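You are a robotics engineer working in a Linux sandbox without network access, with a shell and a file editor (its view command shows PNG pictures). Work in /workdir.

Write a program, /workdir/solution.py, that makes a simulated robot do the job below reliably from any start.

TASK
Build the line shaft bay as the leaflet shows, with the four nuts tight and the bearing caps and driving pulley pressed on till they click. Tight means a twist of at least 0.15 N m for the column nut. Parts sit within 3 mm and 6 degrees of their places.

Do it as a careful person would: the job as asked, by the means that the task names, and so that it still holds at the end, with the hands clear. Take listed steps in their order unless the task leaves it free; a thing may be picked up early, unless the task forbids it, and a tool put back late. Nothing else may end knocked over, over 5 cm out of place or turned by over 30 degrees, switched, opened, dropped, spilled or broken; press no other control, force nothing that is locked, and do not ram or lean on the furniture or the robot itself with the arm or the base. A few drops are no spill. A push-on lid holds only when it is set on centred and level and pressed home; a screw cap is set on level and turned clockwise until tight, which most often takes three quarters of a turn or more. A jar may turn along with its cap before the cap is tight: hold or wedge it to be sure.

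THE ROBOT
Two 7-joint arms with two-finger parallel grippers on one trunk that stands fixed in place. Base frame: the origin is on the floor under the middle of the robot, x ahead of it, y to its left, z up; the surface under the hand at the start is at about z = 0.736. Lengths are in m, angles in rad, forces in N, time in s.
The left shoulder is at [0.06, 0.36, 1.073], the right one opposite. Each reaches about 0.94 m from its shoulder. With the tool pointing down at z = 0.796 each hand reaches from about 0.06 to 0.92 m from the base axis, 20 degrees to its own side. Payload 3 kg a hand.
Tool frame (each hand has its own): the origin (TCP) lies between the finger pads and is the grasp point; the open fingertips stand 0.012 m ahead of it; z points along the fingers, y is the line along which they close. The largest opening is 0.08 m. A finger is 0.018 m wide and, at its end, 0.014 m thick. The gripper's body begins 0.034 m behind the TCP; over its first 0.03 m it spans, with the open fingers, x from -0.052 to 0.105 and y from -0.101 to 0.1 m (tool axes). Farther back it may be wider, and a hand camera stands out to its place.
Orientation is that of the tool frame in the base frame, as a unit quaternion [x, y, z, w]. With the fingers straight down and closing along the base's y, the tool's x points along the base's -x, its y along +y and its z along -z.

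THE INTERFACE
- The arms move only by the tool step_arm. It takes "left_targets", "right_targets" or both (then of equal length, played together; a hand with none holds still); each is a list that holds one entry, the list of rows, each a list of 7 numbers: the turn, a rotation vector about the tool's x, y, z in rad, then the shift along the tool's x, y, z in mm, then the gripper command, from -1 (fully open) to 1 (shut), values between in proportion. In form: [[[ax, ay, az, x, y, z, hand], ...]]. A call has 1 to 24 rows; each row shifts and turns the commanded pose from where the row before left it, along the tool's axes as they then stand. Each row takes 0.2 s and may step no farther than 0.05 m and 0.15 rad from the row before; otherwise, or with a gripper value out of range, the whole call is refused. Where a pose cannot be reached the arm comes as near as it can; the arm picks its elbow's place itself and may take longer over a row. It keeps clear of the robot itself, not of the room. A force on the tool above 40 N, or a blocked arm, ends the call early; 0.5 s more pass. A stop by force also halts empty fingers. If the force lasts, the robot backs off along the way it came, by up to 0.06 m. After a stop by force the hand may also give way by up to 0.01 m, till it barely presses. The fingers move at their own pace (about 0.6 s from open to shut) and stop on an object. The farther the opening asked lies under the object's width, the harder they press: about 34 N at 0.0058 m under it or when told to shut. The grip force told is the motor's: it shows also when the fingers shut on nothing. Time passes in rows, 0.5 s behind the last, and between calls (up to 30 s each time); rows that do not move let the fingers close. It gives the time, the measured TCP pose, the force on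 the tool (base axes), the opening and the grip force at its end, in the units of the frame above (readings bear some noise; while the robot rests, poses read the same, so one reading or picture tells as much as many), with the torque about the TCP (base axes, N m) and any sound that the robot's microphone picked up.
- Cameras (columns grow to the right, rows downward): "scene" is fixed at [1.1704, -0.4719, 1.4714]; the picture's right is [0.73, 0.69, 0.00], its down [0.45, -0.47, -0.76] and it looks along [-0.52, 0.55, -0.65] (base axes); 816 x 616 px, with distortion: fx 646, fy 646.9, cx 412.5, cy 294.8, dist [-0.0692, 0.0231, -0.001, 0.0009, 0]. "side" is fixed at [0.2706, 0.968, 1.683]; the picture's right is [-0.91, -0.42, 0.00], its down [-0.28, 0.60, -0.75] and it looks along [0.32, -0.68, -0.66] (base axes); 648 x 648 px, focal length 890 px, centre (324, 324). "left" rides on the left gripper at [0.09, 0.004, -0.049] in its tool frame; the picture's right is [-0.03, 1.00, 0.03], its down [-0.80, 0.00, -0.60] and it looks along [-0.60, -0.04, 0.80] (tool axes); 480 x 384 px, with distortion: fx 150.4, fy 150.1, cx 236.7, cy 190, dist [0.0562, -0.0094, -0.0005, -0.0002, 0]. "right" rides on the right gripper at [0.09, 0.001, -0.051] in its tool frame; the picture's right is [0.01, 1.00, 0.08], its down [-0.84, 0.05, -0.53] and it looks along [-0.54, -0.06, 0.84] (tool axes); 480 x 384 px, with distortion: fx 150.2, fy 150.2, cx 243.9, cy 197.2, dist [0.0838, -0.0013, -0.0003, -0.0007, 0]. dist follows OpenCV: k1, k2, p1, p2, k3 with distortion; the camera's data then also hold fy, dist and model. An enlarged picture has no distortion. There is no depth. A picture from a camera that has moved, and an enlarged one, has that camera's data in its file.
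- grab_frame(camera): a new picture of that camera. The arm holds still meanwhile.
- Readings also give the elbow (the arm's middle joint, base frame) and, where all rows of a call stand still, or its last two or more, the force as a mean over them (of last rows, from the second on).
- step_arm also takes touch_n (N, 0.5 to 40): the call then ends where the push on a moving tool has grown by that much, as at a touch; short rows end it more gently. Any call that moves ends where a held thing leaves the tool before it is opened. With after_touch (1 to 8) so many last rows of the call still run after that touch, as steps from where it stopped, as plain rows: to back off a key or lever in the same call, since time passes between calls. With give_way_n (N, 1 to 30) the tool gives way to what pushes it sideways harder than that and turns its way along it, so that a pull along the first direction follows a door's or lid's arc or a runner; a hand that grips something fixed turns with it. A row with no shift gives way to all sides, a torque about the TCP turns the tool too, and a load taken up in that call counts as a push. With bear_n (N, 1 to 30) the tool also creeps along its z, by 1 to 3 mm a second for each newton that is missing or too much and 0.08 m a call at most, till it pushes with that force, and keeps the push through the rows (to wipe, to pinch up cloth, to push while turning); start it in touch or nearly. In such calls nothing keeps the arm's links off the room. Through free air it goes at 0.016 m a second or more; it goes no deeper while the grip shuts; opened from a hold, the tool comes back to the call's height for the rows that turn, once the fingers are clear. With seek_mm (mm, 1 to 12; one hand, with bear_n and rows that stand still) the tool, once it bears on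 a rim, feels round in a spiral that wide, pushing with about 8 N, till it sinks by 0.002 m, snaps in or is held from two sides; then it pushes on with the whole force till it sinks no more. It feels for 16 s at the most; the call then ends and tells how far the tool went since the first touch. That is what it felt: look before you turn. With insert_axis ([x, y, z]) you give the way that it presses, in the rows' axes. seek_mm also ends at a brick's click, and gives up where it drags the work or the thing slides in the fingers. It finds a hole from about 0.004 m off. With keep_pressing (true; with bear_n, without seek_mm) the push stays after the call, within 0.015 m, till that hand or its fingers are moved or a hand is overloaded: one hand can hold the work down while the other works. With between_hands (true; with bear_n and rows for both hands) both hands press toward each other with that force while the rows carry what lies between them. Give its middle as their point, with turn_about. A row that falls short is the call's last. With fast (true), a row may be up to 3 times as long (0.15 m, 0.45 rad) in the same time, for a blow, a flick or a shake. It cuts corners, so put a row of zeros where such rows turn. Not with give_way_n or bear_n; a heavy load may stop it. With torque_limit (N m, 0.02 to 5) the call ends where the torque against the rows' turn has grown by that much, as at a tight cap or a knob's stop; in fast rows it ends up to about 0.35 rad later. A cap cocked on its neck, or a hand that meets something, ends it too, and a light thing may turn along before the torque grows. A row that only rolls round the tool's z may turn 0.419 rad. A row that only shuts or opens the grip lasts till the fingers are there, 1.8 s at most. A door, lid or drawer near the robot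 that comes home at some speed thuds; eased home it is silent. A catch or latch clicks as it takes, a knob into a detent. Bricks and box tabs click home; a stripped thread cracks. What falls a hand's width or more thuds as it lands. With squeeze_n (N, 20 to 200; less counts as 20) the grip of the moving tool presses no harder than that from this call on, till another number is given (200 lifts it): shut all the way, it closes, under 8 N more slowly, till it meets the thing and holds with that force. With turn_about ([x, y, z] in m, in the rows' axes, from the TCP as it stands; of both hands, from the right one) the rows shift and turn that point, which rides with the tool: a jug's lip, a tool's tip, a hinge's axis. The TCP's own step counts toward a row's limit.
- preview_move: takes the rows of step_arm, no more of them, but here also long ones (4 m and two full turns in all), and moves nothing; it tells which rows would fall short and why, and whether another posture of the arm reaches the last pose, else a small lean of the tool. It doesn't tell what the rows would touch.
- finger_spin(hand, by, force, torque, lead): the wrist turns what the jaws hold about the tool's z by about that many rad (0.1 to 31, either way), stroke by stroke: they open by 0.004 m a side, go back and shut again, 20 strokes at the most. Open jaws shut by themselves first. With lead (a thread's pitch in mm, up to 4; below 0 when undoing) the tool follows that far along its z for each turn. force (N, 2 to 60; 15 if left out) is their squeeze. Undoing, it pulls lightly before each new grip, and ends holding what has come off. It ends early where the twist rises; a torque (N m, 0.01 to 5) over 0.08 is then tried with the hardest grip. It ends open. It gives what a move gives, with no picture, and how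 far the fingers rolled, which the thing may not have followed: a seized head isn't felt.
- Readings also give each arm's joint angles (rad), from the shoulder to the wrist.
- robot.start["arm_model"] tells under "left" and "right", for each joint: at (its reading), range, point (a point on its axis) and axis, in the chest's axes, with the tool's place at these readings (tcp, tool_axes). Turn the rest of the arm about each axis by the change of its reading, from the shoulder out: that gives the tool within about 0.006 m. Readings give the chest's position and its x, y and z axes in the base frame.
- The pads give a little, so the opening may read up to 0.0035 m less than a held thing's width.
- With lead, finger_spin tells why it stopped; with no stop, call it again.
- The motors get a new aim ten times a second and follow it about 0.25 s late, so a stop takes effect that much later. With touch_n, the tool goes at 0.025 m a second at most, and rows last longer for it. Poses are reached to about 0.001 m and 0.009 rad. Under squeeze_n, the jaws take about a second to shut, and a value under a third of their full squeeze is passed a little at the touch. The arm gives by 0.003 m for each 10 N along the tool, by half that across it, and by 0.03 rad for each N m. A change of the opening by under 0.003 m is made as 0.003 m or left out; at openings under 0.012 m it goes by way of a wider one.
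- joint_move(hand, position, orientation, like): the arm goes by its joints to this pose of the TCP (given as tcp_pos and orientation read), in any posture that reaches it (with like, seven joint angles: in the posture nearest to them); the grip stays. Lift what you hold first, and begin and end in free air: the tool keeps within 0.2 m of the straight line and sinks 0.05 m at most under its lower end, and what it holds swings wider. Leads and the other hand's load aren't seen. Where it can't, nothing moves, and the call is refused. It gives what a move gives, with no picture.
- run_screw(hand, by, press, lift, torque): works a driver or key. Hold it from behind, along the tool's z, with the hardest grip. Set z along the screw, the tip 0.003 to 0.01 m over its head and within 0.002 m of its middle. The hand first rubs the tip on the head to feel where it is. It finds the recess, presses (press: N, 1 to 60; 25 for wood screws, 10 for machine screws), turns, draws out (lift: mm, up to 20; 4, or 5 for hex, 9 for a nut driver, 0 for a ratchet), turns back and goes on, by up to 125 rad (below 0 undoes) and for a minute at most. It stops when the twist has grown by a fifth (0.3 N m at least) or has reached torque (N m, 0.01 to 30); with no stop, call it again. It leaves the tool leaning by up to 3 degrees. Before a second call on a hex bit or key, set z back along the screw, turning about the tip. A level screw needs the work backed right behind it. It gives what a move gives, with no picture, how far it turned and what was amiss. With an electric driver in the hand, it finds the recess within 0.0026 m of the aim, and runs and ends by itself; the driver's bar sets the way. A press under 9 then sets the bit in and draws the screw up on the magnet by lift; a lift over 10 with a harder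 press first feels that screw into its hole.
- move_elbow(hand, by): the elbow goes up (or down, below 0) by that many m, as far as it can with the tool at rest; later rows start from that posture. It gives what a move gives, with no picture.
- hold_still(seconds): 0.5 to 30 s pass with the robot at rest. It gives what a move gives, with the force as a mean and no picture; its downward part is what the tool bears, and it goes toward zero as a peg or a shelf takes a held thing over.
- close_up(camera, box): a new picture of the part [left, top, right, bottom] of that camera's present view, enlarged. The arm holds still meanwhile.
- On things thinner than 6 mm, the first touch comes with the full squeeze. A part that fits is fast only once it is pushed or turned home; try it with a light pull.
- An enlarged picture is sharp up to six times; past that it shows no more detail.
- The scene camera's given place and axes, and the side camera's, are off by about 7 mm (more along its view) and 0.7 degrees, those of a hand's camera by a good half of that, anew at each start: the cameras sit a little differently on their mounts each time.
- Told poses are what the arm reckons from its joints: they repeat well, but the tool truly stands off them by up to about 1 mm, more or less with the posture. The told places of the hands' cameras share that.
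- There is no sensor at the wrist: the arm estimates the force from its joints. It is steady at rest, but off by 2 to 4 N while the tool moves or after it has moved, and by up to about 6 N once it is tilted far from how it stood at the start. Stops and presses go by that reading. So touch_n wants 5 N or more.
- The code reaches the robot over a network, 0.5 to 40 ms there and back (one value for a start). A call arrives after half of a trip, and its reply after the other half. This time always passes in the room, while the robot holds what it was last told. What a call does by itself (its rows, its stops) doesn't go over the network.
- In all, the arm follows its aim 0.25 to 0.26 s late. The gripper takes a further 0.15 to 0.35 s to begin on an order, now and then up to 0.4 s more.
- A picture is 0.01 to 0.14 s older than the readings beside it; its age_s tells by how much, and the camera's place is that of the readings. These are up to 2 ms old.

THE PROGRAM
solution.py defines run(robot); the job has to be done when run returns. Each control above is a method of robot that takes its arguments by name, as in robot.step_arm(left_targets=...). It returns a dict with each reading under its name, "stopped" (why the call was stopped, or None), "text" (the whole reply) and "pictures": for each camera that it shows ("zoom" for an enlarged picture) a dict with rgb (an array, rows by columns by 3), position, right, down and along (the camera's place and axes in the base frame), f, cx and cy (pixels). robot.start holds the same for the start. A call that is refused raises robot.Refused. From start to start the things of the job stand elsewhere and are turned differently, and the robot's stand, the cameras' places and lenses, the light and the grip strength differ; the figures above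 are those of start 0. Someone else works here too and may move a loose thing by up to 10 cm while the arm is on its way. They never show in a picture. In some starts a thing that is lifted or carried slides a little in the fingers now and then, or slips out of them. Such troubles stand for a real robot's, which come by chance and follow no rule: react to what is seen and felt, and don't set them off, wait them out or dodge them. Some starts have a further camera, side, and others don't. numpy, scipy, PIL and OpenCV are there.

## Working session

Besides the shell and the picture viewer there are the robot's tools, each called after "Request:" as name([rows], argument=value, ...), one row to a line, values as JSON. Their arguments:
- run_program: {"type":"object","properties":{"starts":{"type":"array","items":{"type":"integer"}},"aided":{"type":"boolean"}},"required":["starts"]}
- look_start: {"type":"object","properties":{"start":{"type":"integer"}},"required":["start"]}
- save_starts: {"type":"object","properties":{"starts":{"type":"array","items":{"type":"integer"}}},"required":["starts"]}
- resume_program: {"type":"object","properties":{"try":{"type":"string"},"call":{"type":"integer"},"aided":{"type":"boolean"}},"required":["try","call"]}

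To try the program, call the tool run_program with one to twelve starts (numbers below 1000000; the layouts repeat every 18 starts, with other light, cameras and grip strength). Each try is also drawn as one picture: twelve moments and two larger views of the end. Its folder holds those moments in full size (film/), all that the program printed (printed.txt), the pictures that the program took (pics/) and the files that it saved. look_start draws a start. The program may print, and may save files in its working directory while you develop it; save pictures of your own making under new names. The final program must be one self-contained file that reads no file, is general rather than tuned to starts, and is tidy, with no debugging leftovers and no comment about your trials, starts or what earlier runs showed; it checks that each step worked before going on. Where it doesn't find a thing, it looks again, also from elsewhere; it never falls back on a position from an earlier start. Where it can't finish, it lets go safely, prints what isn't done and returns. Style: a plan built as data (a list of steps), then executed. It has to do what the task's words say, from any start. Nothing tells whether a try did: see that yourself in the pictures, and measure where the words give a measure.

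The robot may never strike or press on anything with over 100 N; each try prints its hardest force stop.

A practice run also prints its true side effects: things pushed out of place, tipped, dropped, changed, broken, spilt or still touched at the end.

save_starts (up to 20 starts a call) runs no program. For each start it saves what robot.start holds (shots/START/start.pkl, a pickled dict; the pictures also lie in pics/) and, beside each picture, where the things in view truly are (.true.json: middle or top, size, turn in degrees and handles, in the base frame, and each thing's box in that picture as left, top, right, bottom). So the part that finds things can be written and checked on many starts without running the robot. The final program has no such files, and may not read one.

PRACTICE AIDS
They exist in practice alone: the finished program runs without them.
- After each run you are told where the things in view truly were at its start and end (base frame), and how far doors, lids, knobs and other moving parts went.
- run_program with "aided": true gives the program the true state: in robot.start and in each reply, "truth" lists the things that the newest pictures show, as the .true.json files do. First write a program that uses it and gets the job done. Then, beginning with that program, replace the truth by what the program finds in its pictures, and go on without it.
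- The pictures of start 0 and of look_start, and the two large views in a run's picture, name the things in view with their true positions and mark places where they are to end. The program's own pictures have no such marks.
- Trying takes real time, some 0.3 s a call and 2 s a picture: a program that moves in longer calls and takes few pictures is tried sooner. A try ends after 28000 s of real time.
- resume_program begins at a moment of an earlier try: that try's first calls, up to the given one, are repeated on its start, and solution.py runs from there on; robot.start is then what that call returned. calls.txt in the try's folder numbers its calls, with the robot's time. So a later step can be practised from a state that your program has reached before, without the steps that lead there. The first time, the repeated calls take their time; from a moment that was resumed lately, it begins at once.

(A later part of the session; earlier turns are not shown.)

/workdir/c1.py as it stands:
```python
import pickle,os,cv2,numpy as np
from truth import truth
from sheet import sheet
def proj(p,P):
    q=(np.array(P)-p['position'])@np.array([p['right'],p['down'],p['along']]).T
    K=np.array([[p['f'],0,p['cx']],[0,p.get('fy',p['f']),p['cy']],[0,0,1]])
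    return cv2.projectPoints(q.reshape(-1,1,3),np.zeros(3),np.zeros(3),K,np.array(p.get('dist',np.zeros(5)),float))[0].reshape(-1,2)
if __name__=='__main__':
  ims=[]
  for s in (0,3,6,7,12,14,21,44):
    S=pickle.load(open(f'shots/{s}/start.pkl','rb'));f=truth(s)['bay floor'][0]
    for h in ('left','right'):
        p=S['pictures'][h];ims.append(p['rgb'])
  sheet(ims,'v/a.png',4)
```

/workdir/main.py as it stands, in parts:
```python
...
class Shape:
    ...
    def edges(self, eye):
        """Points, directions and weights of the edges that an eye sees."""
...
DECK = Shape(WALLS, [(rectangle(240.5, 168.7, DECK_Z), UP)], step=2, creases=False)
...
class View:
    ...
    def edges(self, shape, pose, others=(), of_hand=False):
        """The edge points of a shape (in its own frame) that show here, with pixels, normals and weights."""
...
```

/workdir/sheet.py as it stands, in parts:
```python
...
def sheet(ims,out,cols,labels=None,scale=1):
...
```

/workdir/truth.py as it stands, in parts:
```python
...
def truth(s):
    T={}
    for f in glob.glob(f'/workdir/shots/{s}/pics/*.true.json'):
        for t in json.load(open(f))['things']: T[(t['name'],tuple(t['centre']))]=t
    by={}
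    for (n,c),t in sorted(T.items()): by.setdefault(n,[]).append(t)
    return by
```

```bash
cd /workdir && ls -la && wc -l src/*.py && cat build.py
```

```text
total 35868
drwxr-xr-x 10 agent agent     4096 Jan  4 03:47 .
drwxr-xr-x 22 root  root      4096 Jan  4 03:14 ..
drwxr-xr-x  2 agent agent     4096 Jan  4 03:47 __pycache__
-rw-r--r--  1 agent agent      134 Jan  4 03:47 build.py
-rw-r--r--  1 agent agent      637 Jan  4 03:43 c1.py
drwxr-xr-x  2 agent agent     4096 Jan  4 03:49 data
-rw-r--r--  1 agent agent      820 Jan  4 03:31 g1.py
-rw-r--r--  1 agent agent     1416 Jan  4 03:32 g2.py
-rw-r--r--  1 agent agent     1442 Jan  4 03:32 g3.py
-rw-r--r--  1 agent agent     1302 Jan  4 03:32 g4.py
-rw-r--r--  1 agent agent     1745 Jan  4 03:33 g5.py
-rw-r--r--  1 agent agent     2963 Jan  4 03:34 g6.py
-rw-r--r--  1 agent agent     1956 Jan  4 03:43 g7.py
-rw-r--r--  1 agent agent 36573553 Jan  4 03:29 geo14.pkl
-rw-r--r--  1 agent agent     5971 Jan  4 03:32 gfit.py
-rw-r--r--  1 agent agent    25587 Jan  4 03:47 main.py
-rw-r--r--  1 agent agent      586 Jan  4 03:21 montage.py
-rw-r--r--  1 agent agent     1781 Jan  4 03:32 p_floor.pkl
-rw-r--r--  1 agent agent     1829 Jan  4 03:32 p_floor3.pkl
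-rw-r--r--  1 agent agent      467 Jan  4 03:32 p_shaft.pkl
drwxr-xr-x  2 agent agent     4096 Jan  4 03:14 pics
drwxr-xr-x 11 agent agent     4096 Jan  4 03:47 runs
-rw-r--r--  1 agent agent      580 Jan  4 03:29 sheet.py
drwxr-xr-x 40 agent agent     4096 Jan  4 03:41 shots
-rw-r--r--  1 agent agent     1577 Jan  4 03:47 solution.py
drwxr-xr-x  2 agent agent     4096 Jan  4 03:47 src
drwxr-xr-x  3 agent agent     4096 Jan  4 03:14 start0
-rw-r--r--  1 agent agent      279 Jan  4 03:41 truth.py
drwxr-xr-x  2 agent agent     4096 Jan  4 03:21 v
-rw-r--r--  1 agent agent     2152 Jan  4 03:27 xlib.py
  178 src/10_geometry.py
   59 src/20_shapes.py
  203 src/30_vision.py
  145 src/40_arm.py
  585 total
import glob
open('/workdir/main.py','w').write(''.join(open(f).read() for f in sorted(glob.glob('/workdir/src/*.py'))).rstrip()+'\n')
```

```bash
cd /workdir && cat src/10_geometry.py src/20_shapes.py
```

```text
"""Build the line shaft bay as its leaflet shows.

The hand cameras are calibrated against the finger pads and the bay floor. Every part is then found by
fitting a model of its edges to enlarged pictures: on the table, in the fingers and in its place.
PLAN, at the end of the file, lists the steps. Lengths are in mm and angles in degrees throughout.
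"""
import itertools
from dataclasses import dataclass, field

import cv2
import numpy as np
from scipy.spatial import ConvexHull
from scipy.spatial.transform import Rotation


class Trouble(Exception):
    """A move or a step did not come out as it should."""


# ---------------------------------------------------------------- poses (4 x 4 matrices)

def frame(axes, origin):
    pose = np.eye(4)
    pose[:3, :3], pose[:3, 3] = axes, origin
    return pose


def shift(x=0.0, y=0.0, z=0.0):
    return frame(np.eye(3), (x, y, z))


def turn(x=0.0, y=0.0, z=0.0):
    return frame(cv2.Rodrigues(np.radians([x, y, z], dtype=float))[0], (0, 0, 0))


def nudge(six):
    """A shift (the first three numbers) and a turn (the last three) in one pose."""
    return shift(*six[:3]) @ turn(*six[3:6])


def level(x, y, z, yaw):
    return shift(x, y, z) @ turn(z=yaw)


def inverse(pose):
    return frame(pose[:3, :3].T, -pose[:3, :3].T @ pose[:3, 3])


def apply(pose, points):
    return np.asarray(points, float) @ pose[:3, :3].T + pose[:3, 3]


def wrap(angle, period=360.0):
    return (angle + period / 2) % period - period / 2


def bearing_of(vector):
    return np.degrees(np.arctan2(vector[1], vector[0]))


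def turn_between(a, b):
    """The rotation vector that turns pose a into pose b, in a's axes."""
    return Rotation.from_matrix(a[:3, :3].T @ b[:3, :3]).as_rotvec(degrees=True)


def distance(a, b):
    return np.linalg.norm(a[:3, 3] - b[:3, 3])


def angle_between(a, b):
    return np.linalg.norm(turn_between(a, b))


def blend(a, b, share):
    axes = a[:3, :3] @ turn(*turn_between(a, b) * share)[:3, :3]
    return frame(axes, a[:3, 3] + (b[:3, 3] - a[:3, 3]) * share)


DOWN = turn(y=180)


def hand_pose(point, yaw, lean=0.0):
    """The tool at a point. At yaw 0 its camera is on the robot's side; lean tips the fingers away from it."""
    return level(*point, yaw) @ DOWN @ turn(y=-lean)


def hand_yaw(pose):
    return wrap(bearing_of(pose[:3, 1]) - 90)


# ---------------------------------------------------------------- shapes

def box(x0, x1, y0, y1, z0, z1):
    return np.array(list(itertools.product((x0, x1), (y0, y1), (z0, z1))), float)


def slab(width, length, z0, z1, x=0.0, y=0.0):
    return box(x - width / 2, x + width / 2, y - length / 2, y + length / 2, z0, z1)


def circle(diameter, at, axis=2, y=0.0):
    angles = np.arange(36) * np.pi / 18
    points = np.c_[np.cos(angles) * diameter / 2, np.sin(angles) * diameter / 2, np.full(36, float(at))]
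    return np.roll(points, axis - 2, axis=1) + (0, y, 0)


def turned(*profile, axis=2, y=0.0):
    """A convex body of revolution, from pairs of a diameter and a place along the axis."""
    return np.vstack([circle(diameter, at, axis, y) for diameter, at in profile])


def rod(diameter, start, end, axis=2, y=0.0):
    return turned((diameter, start), (diameter, end), axis=axis, y=y)


def rectangle(width, length, z, x=0.0, y=0.0):
    return slab(width, length, z, z, x, y)[[0, 4, 6, 2]]


class Shape:
    """A union of convex solids, with marks (a closed line and the normal of its face) drawn on them."""

    def __init__(self, solids, marks=(), step=1.5, creases=True):
        self.planes, lines, skin = [], [], []
        for corners in solids:
            hull = ConvexHull(corners)
            self.planes.append(np.unique(hull.equations.round(5), axis=0))
            for i, others in enumerate(hull.neighbors):
                for j in others[others > i]:
                    n1, n2 = hull.equations[i, :3], hull.equations[j, :3]
                    if n1 @ n2 < 0.9999:
                        a, b = corners[np.intersect1d(hull.simplices[i], hull.simplices[j])]
                        lines.append((a, b, n1, n2, creases and n1 @ n2 < 0.8))
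                skin.append(self._cover(*corners[hull.simplices[i]], 2 * step))
        for outline, normal in marks:
            lines += [(a, b, normal, normal, True) for a, b in zip(outline, np.roll(outline, 1, axis=0))]
        samples = []
        for a, b, n1, n2, crease in lines:
            length = np.linalg.norm(b - a)
            count = max(1, int(length / step))
            samples += [np.r_[a + (b - a) * (k + 0.5) / count, (b - a) / length, n1, n2, crease, min(1, length / step)]
                        for k in range(count)]
        self.samples = np.array(samples)
        points = np.vstack(skin or [self.samples[:, :3]])
        self.cloud = points[np.unique((points / (2 * step)).round(), axis=0, return_index=True)[1]]
        self.low, self.high = points.min(0), points.max(0)
        self.corners = box(*np.c_[self.low, self.high].ravel())
        self.middle = (self.low + self.high) / 2

    @staticmethod
    def _cover(a, b, c, step):
        count = int(max(np.linalg.norm(b - a), np.linalg.norm(c - a), np.linalg.norm(c - b)) / step) + 1
        u, v = np.mgrid[:count + 1, :count + 1].reshape(2, -1)
        keep = u + v <= count
        return a + np.outer(u[keep] / count, b - a) + np.outer(v[keep] / count, c - a)

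    def hides(self, points, eye, margin=-0.15):
        """For each point, whether this shape stands between it and the eye."""
        hidden = np.zeros(len(points), bool)
        for planes in self.planes:
            outside = points @ planes[:, :3].T + planes[:, 3] - margin
            rate = (eye - points) @ planes[:, :3].T + 1e-9
            cross = -outside / rate
            enter = np.where(rate < 0, cross, 0).max(1)
            leave = np.where(rate > 0, cross, 1).min(1)
            hidden |= np.maximum(enter, 0) < np.minimum(leave, 1)
        return hidden

    def edges(self, eye):
        """Points, directions and weights of the edges that an eye sees."""
        s = self.samples
        first = ((eye - s[:, :3]) * s[:, 6:9]).sum(1) > 0
        second = ((eye - s[:, :3]) * s[:, 9:12]).sum(1) > 0
        s = s[(first != second) | (first & (s[:, 12] > 0))]
        s = s[~self.hides(s[:, :3], eye)]
        return s[:, :3], s[:, 3:6], s[:, 13]


UP = np.array([0.0, 0.0, 1.0])
ALONG = np.array([1.0, 0.0, 0.0])
SIDES = (-1, 1)

# Places in the bay floor's frame: x runs along the shaft towards the pulley, y away from the robot.
FRAME_X, STUD_Y = 75.0, 55.0
DECK_Z, CAPITAL_Z, GIRDER_TOP_Z, SHAFT_Z, CHEEK_Z = 20.0, 124.0, 140.0, 155.6, 162.0
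SHAFT_X, PULLEY_X = 12.7, 96.0
SOCKETS = [(x * FRAME_X, y * STUD_Y) for y in (1, -1) for x in SIDES]


def socket_walls(x, y):
    wall = np.array([(u, v, z) for u in (-17.5, 17.5)
                     for v, z in ((14.4, 20), (17.5, 20), (14.4, 28), (17.5, 28), (16, 30))])
    return [apply(level(x, y, 0, yaw), wall) for yaw in (0, 90, 180, 270)]


WALLS = [wall for socket in SOCKETS for wall in socket_walls(*socket)]
FLOOR = Shape([slab(249.4, 175.4, 0, 19.2)], step=3)
DECK = Shape(WALLS, [(rectangle(240.5, 168.7, DECK_Z), UP)], step=2, creases=False)
COLUMN = Shape([slab(27.9, 27.9, 0, 13.6), rod(24, 13.6, 16.6), turned((16.8, 20), (15, 92)),
                slab(23.7, 23.7, 99.8, 104.1), turned((5.8, 104), (5.8, 132), (3.6, 133.6))])
GIRDER = Shape([slab(23.7, 145.8, 0, 16), slab(23.5, 38.8, 16, 22.6)],
               [(circle(7.9, 16, y=side * STUD_Y), UP) for side in SIDES], step=2)
NUT = Shape([rod(23.9, 4.2, 15.6)], [(circle(6.8, 15.6), UP)])
BEARING = Shape([slab(16, 32, 0, 10.5)]
                + [np.vstack([box(-8, 8, side * 5.5, side * 16, 10.5, 19.5), box(-8, 8, side * 7.3, side * 16, 21, 21.8)])
                   for side in SIDES]
                + [turned((4, 21.8), (4, 27.8), (2, 29.3), y=side * 11.2) for side in SIDES], step=1.2)
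CAP = Shape([slab(15.8, 32.9, 0, 11.7), turned((11, 15.8), (11, 21.8), (8, 23.3), (3, 24))],
            [(circle(5.1, 11.7, y=side * 11.2), UP) for side in SIDES], step=1.2)
SHAFT = Shape([turned((8, -105), (9.9, -103.9), (9.9, 103.9), (8, 105), axis=0)]
              + [rod(17.8, x, x + 4, axis=0) for x in (-77.7, 48.3, 82.7)]
              + [rod(*size, axis=0) for size in ((41.7, -60.3, -49.1), (34, -49.1, -38.1), (25.8, -38.1, -27.6),
                                                 (31.9, 5.5, 33.1))], step=2)
PULLEY = Shape([rod(51.9, -8.7, 8.7, axis=0)],
               [(circle(diameter, side * 8.7, axis=0), side * ALONG) for diameter in (46.1, 19.3) for side in SIDES],
               step=2)
CRADLE = Shape([box(-100, 80, -24, 24, -33, -27), box(-96, 72, -16, 16, -27, 2)], step=3)
RACK = Shape([slab(36, 58, -30, -18)], step=3)
LEAFLET_LEAN = turn(x=60)
LEAFLET = Shape([apply(LEAFLET_LEAN, box(-205, 205, 0, 299, -2, 0))],
                [(apply(LEAFLET_LEAN, rectangle(95, 69, 0, 100.5, 45.5)), LEAFLET_LEAN[:3, 2])], step=5)


def gripper_boxes(gap):
    """The hand as boxes (x0, x1, y0, y1, z0, z1) in the tool frame: pads, fingers, body, camera, wrist."""
    half = gap / 2
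    return np.array([(-9, 9, half, half + 14, -6, 12), (-9, 9, -half - 14, -half, -6, 12),
                     (-11, 11, half + 5, half + 27, -34, -8), (-11, 11, -half - 27, -half - 5, -34, -8),
                     (-33, 33, -101, 101, -105, -34), (-52, -33, -20, 20, -90, -45),
                     (33, 110, -20, 20, -85, -35), (-60, 60, -60, 60, -280, -105)], float)


def pad_shape(gap):
    return Shape([box(-8.7, 8.7, side * gap / 2, side * (gap / 2 + 7.5), -5.3, 10.5) for side in SIDES],
                 step=0.8, creases=False)
```

```bash
cd /workdir && cat src/30_vision.py src/40_arm.py; cat solution.py; cat truth.py sheet.py montage.py
```

```text
# ---------------------------------------------------------------- pictures and edge fitting

class View:
    """An enlarged picture of a hand camera, with where the hand stood for it."""

    def __init__(self, picture, arm):
        self.arm, self.tool, self.gap = arm, arm.pose, arm.gap
        self.told = camera_pose(picture)
        self.focal, self.centre = picture["f"], np.array([picture["cx"], picture["cy"]])
        self.rgb = cv2.GaussianBlur(picture["rgb"].astype(np.float32), (0, 0), 0.8)
        self.size = np.array(self.rgb.shape[1::-1])

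    @property
    def pose(self):
        return self.told @ nudge(self.arm.camera_error)

    def project(self, points):
        """Pixels of points that are given in the camera's frame."""
        return points[..., :2] / np.maximum(points[..., 2:], 1) * self.focal + self.centre

    def pixels(self, points):
        return self.project(apply(inverse(self.pose), points))

    def inside(self, pixels, border=3):
        return ((pixels > border) & (pixels < self.size - 1 - border)).all(-1)

    def on_plane(self, pixels, z):
        pose = self.pose
        rays = np.c_[(pixels - self.centre) / self.focal, np.ones(len(pixels))] @ pose[:3, :3].T
        return pose[:3, 3] + rays * ((z - pose[2, 3]) / np.minimum(rays[:, 2:], -0.05))

    def behind_hand(self, points):
        """For points in the base frame, whether the fingers or the hand's body hide them."""
        to_tool = inverse(self.tool)
        start, eye = apply(to_tool, points)[:, None], apply(to_tool, self.pose[:3, 3])
        boxes = gripper_boxes(self.gap)[:5]
        rate = eye - start + 1e-9
        a, b = (boxes[:, 0::2] - 0.3 - start) / rate, (boxes[:, 1::2] + 0.3 - start) / rate
        return (np.maximum(np.minimum(a, b).max(2), 0) < np.minimum(np.maximum(a, b).min(2), 1)).any(1)

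    def channel(self, shape):
        """The picture in which a shape's edges show best."""
        if shape is not DECK:
            return self.rgb
        rgb = self.rgb / self.arm.white * self.arm.white.mean()
        return np.clip((rgb[..., :1] - rgb[..., 2:]) / (rgb.sum(2, keepdims=True) + 30) * 600, 30, 150).repeat(3, 2)

    def edges(self, shape, pose, others=(), of_hand=False):
        """The edge points of a shape (in its own frame) that show here, with pixels, normals and weights."""
        eye = self.pose[:3, 3]
        points, directions, weights = shape.edges(apply(inverse(pose), eye))
        world = apply(pose, points)
        keep = self.inside(self.pixels(world))
        if not of_hand:
            keep &= ~self.behind_hand(world)
        for other, other_pose in others:
            to_other = inverse(other_pose)
            keep[keep] = ~other.hides(apply(to_other, world[keep]), apply(to_other, eye))
        pixels = self.pixels(world[keep])
        along = self.pixels(apply(pose, points[keep] + 0.1 * directions[keep])) - pixels
        normals = along[:, ::-1] * (1, -1) / (np.linalg.norm(along, axis=1, keepdims=True) + 1e-9)
        return points[keep], pixels, normals, weights[keep]


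def camera_pose(picture):
    axes = Rotation.from_matrix(np.array([picture["right"], picture["down"], picture["along"]]).T).as_matrix()
    return frame(axes, np.array(picture["position"]) * 1000)


def sample(image, pixels):
    pixels = pixels.astype(np.float32)
    return cv2.remap(image, pixels[..., 0], pixels[..., 1], cv2.INTER_LINEAR, borderMode=cv2.BORDER_REPLICATE)


def nearest_edges(image, pixels, normals, reach):
    """How far along each normal the likeliest edge lies, and how clear it is (0 to 1)."""
    steps = np.arange(-int(reach) - 2, int(reach) + 3)
    across = pixels[:, None] + normals[:, None] * steps[:, None]
    along = normals[:, None, ::-1] * (1, -1)
    profile = sum(sample(image, across + along * k) for k in range(-2, 3)) / 5
    slope = np.linalg.norm(profile[:, 2:] - profile[:, :-2], axis=2) / 2
    inner = slope[:, 1:-1]
    peaks = (inner >= slope[:, :-2]) & (inner > slope[:, 2:]) & (inner > 1.2)
    best = (peaks * inner / (inner + 6) * np.exp(-(steps[2:-2] / reach) ** 2)).argmax(1)
    rows = np.arange(len(best))
    a, b, c = (slope[rows, best + k] for k in range(3))
    offsets = steps[2:-2][best] + np.clip((a - c) / (2 * np.minimum(a - 2 * b + c, -1e-6)), -0.5, 0.5)
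    return offsets, peaks[rows, best] * b * b / (b * b + 9)


@dataclass
class Sight:
    """One shape in one view; place(x) gives the camera's pose and the shape's for the unknowns x."""
    view: View
    shape: Shape
    place: object
    others: list = ()
    of_hand: bool = False


def adjust(sights, spread, reaches):
    """Fit unknowns (zero, give or take spread) so that the model edges meet those of the pictures.

    Returns the unknowns, the share of the edges that were met, and the length of edge in view.
    """
    spread = np.asarray(spread, float)
    free = np.flatnonzero(spread)
    x, met, length = np.zeros(len(spread)), 0.0, 0.0
    images = [sight.view.channel(sight.shape) for sight in sights]
    for reach in reaches:
        slopes, offsets, clearness, weights, tolerances = [], [], [], [], []
        for sight, image in zip(sights, images):
            view = sight.view
            camera, pose = sight.place(x)
            points, pixels, normals, weight = view.edges(sight.shape, view.pose @ inverse(camera) @ pose,
                                                         sight.others, sight.of_hand)
            if len(points) < 4:
                continue
            scale = view.focal / np.median(apply(inverse(camera) @ pose, points)[:, 2])
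            offset, clear = nearest_edges(image, pixels, normals, np.clip(reach * scale, 2, 40))
            columns = []
            for k in free:
                camera, pose = sight.place(x + 0.01 * (np.arange(len(x)) == k))
                columns.append(((view.project(apply(inverse(camera) @ pose, points)) - pixels) * normals).sum(1) / 0.01)
            slopes.append(np.array(columns).T)
            offsets.append(offset)
            clearness.append(clear)
            weights.append(weight)
            tolerances.append(np.full((len(points), 2), (max(0.5, reach * scale / 4), max(1.0, 0.3 * scale))))
        if not slopes:
            return x, 0.0, 0.0
        slope, offset, clear, weight, tolerance = map(np.concatenate, (slopes, offsets, clearness, weights, tolerances))
        prior, step = 1 / spread[free] ** 2, np.zeros(len(free))
        for _ in range(6):
            trust = 0.1 * weight * clear / tolerance[:, 0] ** 2 / (1 + ((offset - slope @ step) / tolerance[:, 0]) ** 2)
            step = np.linalg.solve((slope.T * trust) @ slope + np.diag(prior), (slope.T * trust) @ offset - prior * x[free])
        x[free] += step
        length = weight.sum()
        met = (weight * clear * (np.abs(offset - slope @ step) < tolerance[:, 1])).sum() / length
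    return x, met, length


FINE = (1.5, 1.0, 0.7, 0.5, 0.5)
WIDE = (5, 4, 3, 2) + FINE


def fit(shape, pose, views, spread, others=(), reaches=FINE, axes=None):
    """Refine a shape's pose by shifts and turns in the frame `axes`; returns it with the share of edges met."""
    axes = shift(*pose[:3, 3]) if axes is None else axes
    local = inverse(axes) @ pose

    def placer(camera):
        return lambda x: (camera, axes @ nudge(x) @ local)

    x, met, length = adjust([Sight(view, shape, placer(view.pose), others) for view in views], spread, reaches)
    return axes @ nudge(x) @ local, met * min(1, length / 25)


def search(shape, poses, view, span, others=(), step=1.0, plane=np.eye(3)[:2], keep=3):
    """Try the poses, each shifted up to span along the plane's two directions; returns the best few."""
    anchor = apply(poses[0], shape.middle)
    scale = view.focal / np.linalg.norm(anchor - view.pose[:3, 3])
    image = cv2.GaussianBlur(view.channel(shape), (0, 0), max(0.5, 0.25 * step * scale))
    dx, dy = cv2.Sobel(image, -1, 1, 0, scale=1 / 8), cv2.Sobel(image, -1, 0, 1, scale=1 / 8)
    maps = []
    for angle in np.arange(8) * np.pi / 8:
        slope = np.linalg.norm(dx * np.cos(angle) + dy * np.sin(angle), axis=2)
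        slope = np.maximum(slope - 0.7 * np.linalg.norm(dy * np.cos(angle) - dx * np.sin(angle), axis=2), 0)
        maps.append(cv2.GaussianBlur(slope / (slope + 4), (0, 0), max(0.5, 0.4 * step * scale)))
    maps = np.pad(np.array(maps), ((0, 0), (1, 1), (1, 1)))
    ticks = np.arange(-span, span + step / 2, step)
    shifts = np.array(list(itertools.product(ticks, ticks))) @ plane
    to_camera = inverse(view.pose)
    found = []
    for pose in poses:
        points, _, normals, weights = view.edges(shape, pose, others)
        if len(points) < 10:
            continue
        thin = slice(None, None, 1 + len(points) // 160)
        bins = (np.arctan2(normals[thin, 1], normals[thin, 0]) * 8 / np.pi).round().astype(int) % 8
        pixels = view.project(apply(to_camera @ pose, points[thin]) + (shifts @ to_camera[:3, :3].T)[:, None])
        pixels = np.clip(pixels.round().astype(int) + 1, 0, view.size + 1)
        scores = maps[bins, pixels[..., 1], pixels[..., 0]] @ weights[thin] / weights[thin].sum()
        found.append((scores.max(), shift(*shifts[scores.argmax()]) @ pose))
    return [pose for _, pose in sorted(found, key=lambda entry: -entry[0])[:keep]]


def colour_masks(view):
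    """Which pixels have which of the kit's colours, judged against the table's white."""
    rgb = view.rgb / view.arm.white
    value = rgb.max(2)
    pale = (value - rgb.min(2)) < 0.2 * value
    bright = np.percentile(value[pale], 80) if pale.mean() > 0.05 else 1.0
    hue, saturation, value = cv2.split(cv2.cvtColor((rgb / bright).astype(np.float32), cv2.COLOR_RGB2HSV))
    return {"table": (saturation < 0.22) & (value > 0.5),
            "green": (hue > 75) & (hue < 175) & (saturation > 0.2),
            "blue": (hue > 180) & (hue < 250) & (saturation > 0.28),
            "red": ((hue < 22) | (hue > 335)) & (saturation > 0.35),
            "brass": (hue > 24) & (hue < 68) & (saturation > 0.45),
            "black": (value < 0.4) & (saturation < 0.4),
            "grey": (value > 0.15) & (value < 0.68) & (saturation < 0.25)}


# ---------------------------------------------------------------- the arms

OPEN, SHUT = 80.0, 0.0
ARM_LENGTH, WRIST_OFFSET, HAND_LENGTH = 719.4, 88.0, 207.0


class Arm:
    """One arm with its gripper and its camera."""

    def __init__(self, rig, side):
        self.rig, self.side = rig, side
        self.sign = 1 if side == "left" else -1
        start = rig.robot.start
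        self.shoulder = 1000 * (np.array(start["chest position"]) + start["arm_model"][side]["point"][0])
        self.lens = start["pictures"][side]
        self.mount = inverse(self.pose) @ camera_pose(self.lens)
        self.camera_error = np.zeros(6)
        self.white = np.ones(3, np.float32)
        self.aim, self.opening = self.pose, OPEN
        self.settled = True
        self.held, self.grasp = None, None

    # readings

    def reading(self, name):
        return self.rig.readings[f"{self.side}_{name}"]

    @property
    def pose(self):
        return frame(Rotation.from_quat(self.reading("orientation")).as_matrix(), 1000 * np.array(self.reading("tcp_pos")))

    @property
    def gap(self):
        return 1000 * self.reading("finger_gap")

    @property
    def force(self):
        return np.array(self.reading("contact_force"))

    # reach

    def wrist(self, pose):
        flange = pose[:3, 3] - HAND_LENGTH * pose[:3, 2]
        inward = self.shoulder - flange
        inward -= pose[:3, 2] * (inward @ pose[:3, 2])
        return flange + WRIST_OFFSET * inward / np.linalg.norm(inward)

    def slack(self, pose):
        """How much farther the arm could stretch at this pose."""
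        return ARM_LENGTH - np.linalg.norm(self.wrist(pose) - self.shoulder)

    def outward(self, point):
        return bearing_of(np.asarray(point)[:3] - self.shoulder)

    def roll(self, pose):
        """The last joint's angle, about; it runs from -209 to 119 degrees."""
        return wrap(self.sign * (hand_yaw(pose) - self.outward(self.wrist(pose))) + 45) - 45

    def reaches(self, pose, slack=10):
        return self.slack(pose) >= slack and -190 < self.roll(pose) < 104

    def drawn_in(self, pose, slack=4):
        """The pose, brought towards the shoulder as far as is needed to reach it."""
        for _ in range(6):
            lack = slack - self.slack(pose)
            if lack < 0.05:
                break
            pose = turn(z=self.outward(pose[:3, 3])) @ shift(-lack) @ turn(z=-self.outward(pose[:3, 3])) @ pose
        return pose

    # moves

    def rows(self, poses, step):
        """Rows from the present aim through the poses, with a pause at each corner."""
        rows, here, grip = [], self.aim, 1 - self.opening / 40
        for pose in poses:
            count = int(np.ceil(max(distance(here, pose) / step, angle_between(here, pose) / 8, 0.01)))
            stops = [blend(here, pose, k / count) for k in range(count + 1)]
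            for a, b in zip(stops, stops[1:]):
                rows.append([*np.radians(turn_between(a, b)), *apply(inverse(a), b[:3, 3]), grip])
            here = pose
        return [[float(value) for value in row] for row in rows]

    def move(self, *poses, step=40.0, **options):
        """Go straight through the poses; returns why the arm stopped early, or None."""
        rows = self.rows(poses, step)
        self.aim, self.settled = poses[-1], False
        for first in range(0, len(rows), 24):
            stopped = self.rig.call("step_arm", **{f"{self.side}_targets": [rows[first:first + 24]]}, **options)["stopped"]
            if stopped:
                break
        if stopped or {"bear_n", "give_way_n"} & set(options):
            self.aim = self.pose
        return stopped

    def set_fingers(self, opening, **options):
        self.opening = float(np.clip(opening, SHUT, OPEN))
        self.move(self.aim, **options)

    def settle(self):
        if not self.settled:
            self.rig.call("hold_still", seconds=0.5)
            self.settled = True

    # pictures

    def camera_at(self, pose):
        return pose @ self.mount @ nudge(self.camera_error)

    def raw_pixels(self, points, pose):
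        lens = self.lens
        local = apply(inverse(self.camera_at(pose)), points)
        local[:, 2] = np.maximum(local[:, 2], 0.4 * np.linalg.norm(local[:, :2], axis=1))
        matrix = np.array([[lens["f"], 0, lens["cx"]], [0, lens.get("fy", lens["f"]), lens["cy"]], [0, 0, 1]], float)
        bend = np.array(lens.get("dist", np.zeros(5)), float)
        return cv2.projectPoints(local[:, None], np.zeros(3), np.zeros(3), matrix, bend)[0][:, 0]

    def look(self, points=None):
        """An enlarged picture that just holds the points, or the whole view."""
        self.settle()
        size = np.array(self.lens["rgb"].shape[1::-1])
        low, high = np.zeros(2), size
        if points is not None:
            pixels = np.clip(self.raw_pixels(points, self.pose), 0, size)
            half = size / 2 * np.clip((1.1 * np.ptp(pixels, axis=0) / size).max(), 1 / 6, 1)
            centre = np.clip((pixels.min(0) + pixels.max(0)) / 2, half, size - half)
            low, high = centre - half, centre + half
        reply = self.rig.call("close_up", camera=self.side, box=[int(round(value)) for value in (*low, *high)])
        return View(reply["pictures"]["zoom"], self)


class Rig:
    """The robot, its latest readings and the sounds heard so far."""

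    def __init__(self, robot):
        self.robot, self.readings, self.sounds = robot, dict(robot.start), []
        self.arms = [Arm(self, "left"), Arm(self, "right")]

    def call(self, control, **arguments):
        reply = getattr(self.robot, control)(**arguments)
        self.readings.update(reply)
        self.sounds += [line for line in reply["text"].lower().splitlines() if "sound" in line or "heard" in line]
        return reply


import sys,pickle,os
sys.path.insert(0,'/workdir')
from main import *
from truth import truth
def run(robot):
    s=int(os.getcwd().split('start')[-1]);f=truth(s%18)['bay floor'][0]
    F=level(f['centre'][0]*1000,f['centre'][1]*1000,f['foot_top_z'][0]*1000,f['yaw']);Z=F[2,3]
    rig=Rig(robot);D=[]
    for a in rig.arms: a.move(hand_pose((420,a.sign*400,1050),0))
    def keep(tag,a,v): v.arm=None;v.rgb=v.rgb.astype(np.float16);D.append((tag,a.side,v))
    for a in rig.arms:
        for y in (470,130):
            a.move(hand_pose((600,a.sign*y,Z+310),0,-12));keep('survey',a,a.look())
        c=F[:3,3]+[-40,0,0]
        for yaw,lean,h in ((-100,0,230),(-50,0,220),(0,0,210),(50,0,220),(95,0,230),(0,25,200),(0,-20,200),(-60,-20,220),(60,-20,220)):
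            o=a.outward(c);T=a.drawn_in(hand_pose(c+[0,0,h],o*.6+yaw,lean),25)
            if not a.reaches(T): continue
            a.move(T)
            keep('floor',a,a.look(apply(F,FLOOR.corners)))
            for x,y in SOCKETS:
                P=apply(F,slab(75,65,20,30,x*1.15,y*1.05));px=a.raw_pixels(P.mean(0)[None],a.pose)[0]
                if 10<px[0]<470 and 10<px[1]<300: keep('sock',a,a.look(P))
        a.move(hand_pose((560,a.sign*330,Z+200),0,-25))
        for g in (80,50,20):
            a.set_fingers(g)
            for side in SIDES: keep('pad',a,a.look(apply(a.pose,box(-14,14,side*(g/2-4),side*(g/2+14),-10,16))))
        a.set_fingers(80)
        a.move(hand_pose((420,a.sign*400,1050),0))
    pickle.dump((F,D,{a.side:(a.mount,a.lens) for a in rig.arms}),open(f'/workdir/data/cal{s}.pkl','wb'))
import json,glob
def truth(s):
    T={}
    for f in glob.glob(f'/workdir/shots/{s}/pics/*.true.json'):
        for t in json.load(open(f))['things']: T[(t['name'],tuple(t['centre']))]=t
    by={}
    for (n,c),t in sorted(T.items()): by.setdefault(n,[]).append(t)
    return by
import cv2,numpy as np
def sheet(ims,out,cols,labels=None,scale=1):
    ims=[cv2.resize(np.ascontiguousarray(i[...,::-1]),None,fx=scale,fy=scale,interpolation=cv2.INTER_CUBIC if scale>=1 else cv2.INTER_AREA) for i in ims]
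    h=max(i.shape[0] for i in ims);w=max(i.shape[1] for i in ims)
    rows=(len(ims)+cols-1)//cols
    M=np.zeros((rows*h,cols*w,3),np.uint8)
    for k,i in enumerate(ims):
        if labels: cv2.putText(i,str(labels[k]),(4,16),0,0.55,(0,255,255),1,cv2.LINE_AA)
        M[k//cols*h:k//cols*h+i.shape[0],k%cols*w:k%cols*w+i.shape[1]]=i
    cv2.imwrite(out,M)
import sys,cv2,numpy as np
def mont(files,out,cols,scale=1):
    ims=[cv2.imread(f) for f in files]
    ims=[cv2.resize(i,None,fx=scale,fy=scale,interpolation=cv2.INTER_AREA if scale<1 else cv2.INTER_CUBIC) for i in ims]
    h=max(i.shape[0] for i in ims);w=max(i.shape[1] for i in ims)
    rows=(len(ims)+cols-1)//cols
    M=np.zeros((rows*h,cols*w,3),np.uint8)
    for k,i in enumerate(ims):
        M[k//cols*h:k//cols*h+i.shape[0],k%cols*w:k%cols*w+i.shape[1]]=i
    cv2.imwrite(out,M)
if __name__=='__main__':
    mont(sys.argv[4:],sys.argv[1],int(sys.argv[2]),float(sys.argv[3]))
```

View /workdir/start0/pics/000_scene.png

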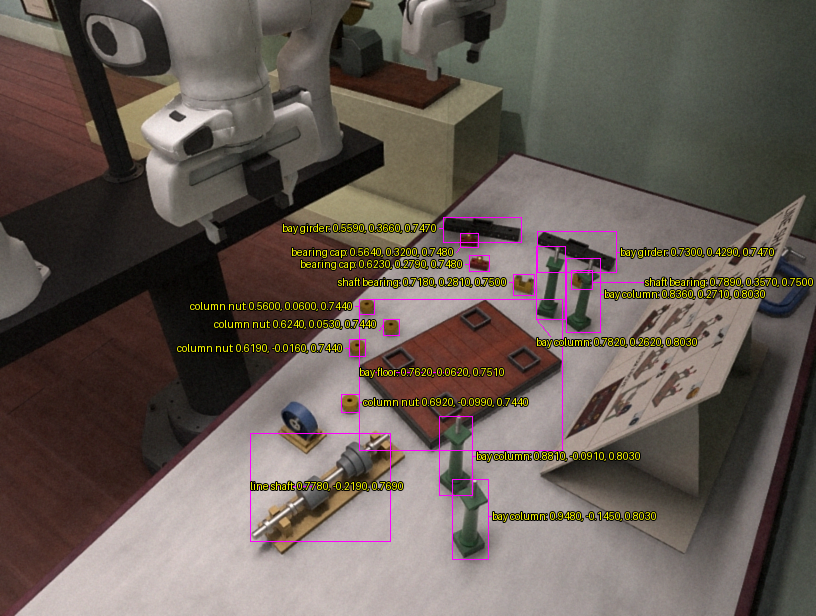

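```bash
cd /workdir && ls runs runs/* | head -80; ls -la data; python -c "
from truth import truth
import json
t=truth(0)
for k,v in t.items():
    print(k,len(v),json.dumps(v[0])[:400])
"
```

```text
runs:
002_start14
003_start14
004_start14
005_start14
006_start14
008_start0
008_start12
008_start21
008_start6

runs/002_start14:
calls.txt
film
film.png
pics
printed.txt
solution.py

runs/003_start14:
calls.txt
film
film.png
pics
printed.txt
solution.py

runs/004_start14:
calls.txt
film
film.png
pics
printed.txt
solution.py

runs/005_start14:
calls.txt
film
film.png
pics
printed.txt
solution.py

runs/006_start14:
calls.txt
film
film.png
pics
printed.txt
solution.py

runs/008_start0:
calls.txt
film
film.png
pics
printed.txt
solution.py

runs/008_start12:
calls.txt
film
film.png
pics
printed.txt
solution.py

runs/008_start21:
calls.txt
film
film.png
pics
printed.txt
solution.py

runs/008_start6:
calls.txt
film
film.png
pics
total 412788
drwxr-xr-x  2 agent agent      4096 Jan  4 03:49 .
drwxr-xr-x 10 agent agent      4096 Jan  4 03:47 ..
-rw-r--r--  1 agent agent 106218790 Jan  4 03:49 cal0.pkl
-rw-r--r--  1 agent agent 108431643 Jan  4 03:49 cal12.pkl
-rw-r--r--  1 agent agent 104005931 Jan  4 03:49 cal21.pkl
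-rw-r--r--  1 agent agent 104005928 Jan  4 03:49 cal6.pkl
bay column 4 {"name": "bay column", "centre": [0.782, 0.262, 0.803], "size": [0.028, 0.028, 0.134], "yaw": -70.0, "tilt": 0, "foot_top_z": [0.736, 0.87], "box": [225, 194, 237, 229]}
bay floor 1 {"name": "bay floor", "centre": [0.762, 0.062, 0.751], "size": [0.25, 0.176, 0.03], "yaw": -100.0, "tilt": 0, "foot_top_z": [0.736, 0.766], "box": [123, 165, 211, 220]}
bay girder 2 {"name": "bay girder", "centre": [0.559, 0.366, 0.747], "size": [0.024, 0.146, 0.023], "yaw": -62.0, "tilt": 0, "foot_top_z": [0.736, 0.759], "box": [253, 97, 285, 158]}
bearing cap 2 {"name": "bearing cap", "centre": [0.564, 0.32, 0.748], "size": [0.016, 0.033, 0.024], "yaw": -56.0, "tilt": 0, "foot_top_z": [0.736, 0.76], "box": [245, 125, 258, 141]}
column nut 4 {"name": "column nut", "centre": [0.56, 0.06, 0.744], "size": [0.024, 0.024, 0.016], "yaw": -108.0, "tilt": 0, "foot_top_z": [0.736, 0.752], "box": [142, 127, 154, 138]}
line shaft 1 {"name": "line shaft", "centre": [0.778, -0.219, 0.769], "size": [0.042, 0.042, 0.21], "yaw": 177.0, "tilt": 90, "foot_top_z": [0.744, 0.793], "box": [47, 198, 119, 211]}
shaft bearing 2 {"name": "shaft bearing", "centre": [0.718, 0.281, 0.75], "size": [0.016, 0.032, 0.03], "yaw": -74.0, "tilt": 0, "foot_top_z": [0.736, 0.765], "box": [233, 178, 241, 192]}
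```

```bash
cd /workdir && mkdir -p old && mv g[1-7].py c1.py gfit.py xlib.py p_*.pkl geo14.pkl old/ && cat > off.py <<'EOF'
import sys,pickle,time
sys.path.insert(0,'/workdir')
from main import *
from sheet import sheet
np.set_printoptions(precision=2,suppress=True,linewidth=160)
class FA:
    def __init__(s,side,mount,lens): s.side,s.mount,s.lens=side,mount,lens;s.camera_error=np.zeros(6);s.white=np.ones(3,np.float32)
def load(s):
    F,D,M=pickle.load(open(f'/workdir/data/cal{s}.pkl','rb'))
    A={k:FA(k,*v) for k,v in M.items()}
    for t,sd,v in D: v.arm=A[sd];v.rgb=v.rgb.astype(np.float32)
    return F,D,A
def draw(v,items=(),img=None,of_hand=False,k=1):
    im=np.clip(v.rgb if img is None else img,0,255).astype(np.uint8).copy()
    if k!=1: im=cv2.resize(im,None,fx=k,fy=k,interpolation=cv2.INTER_CUBIC)
    for sh,p in items:
        _,px,_,_=v.edges(sh,p,of_hand=of_hand)
        for q in ((px+.5)*k-.5).round().astype(int): im[q[1],q[0]]=(0,255,0)
    return im
EOF
cat > t1.py <<'EOF'
from off import *
F,D,A=load(0)
print([ (t,sd) for t,sd,v in D].count(('floor','left')),len(D))
ims=[draw(v,[(DECK,F)]) for t,sd,v in D if t in('floor','survey') and sd=='left']
sheet(ims[:12],'v/a.png',4,scale=.8)
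EOF
python t1.py
```

```text
8 95
```

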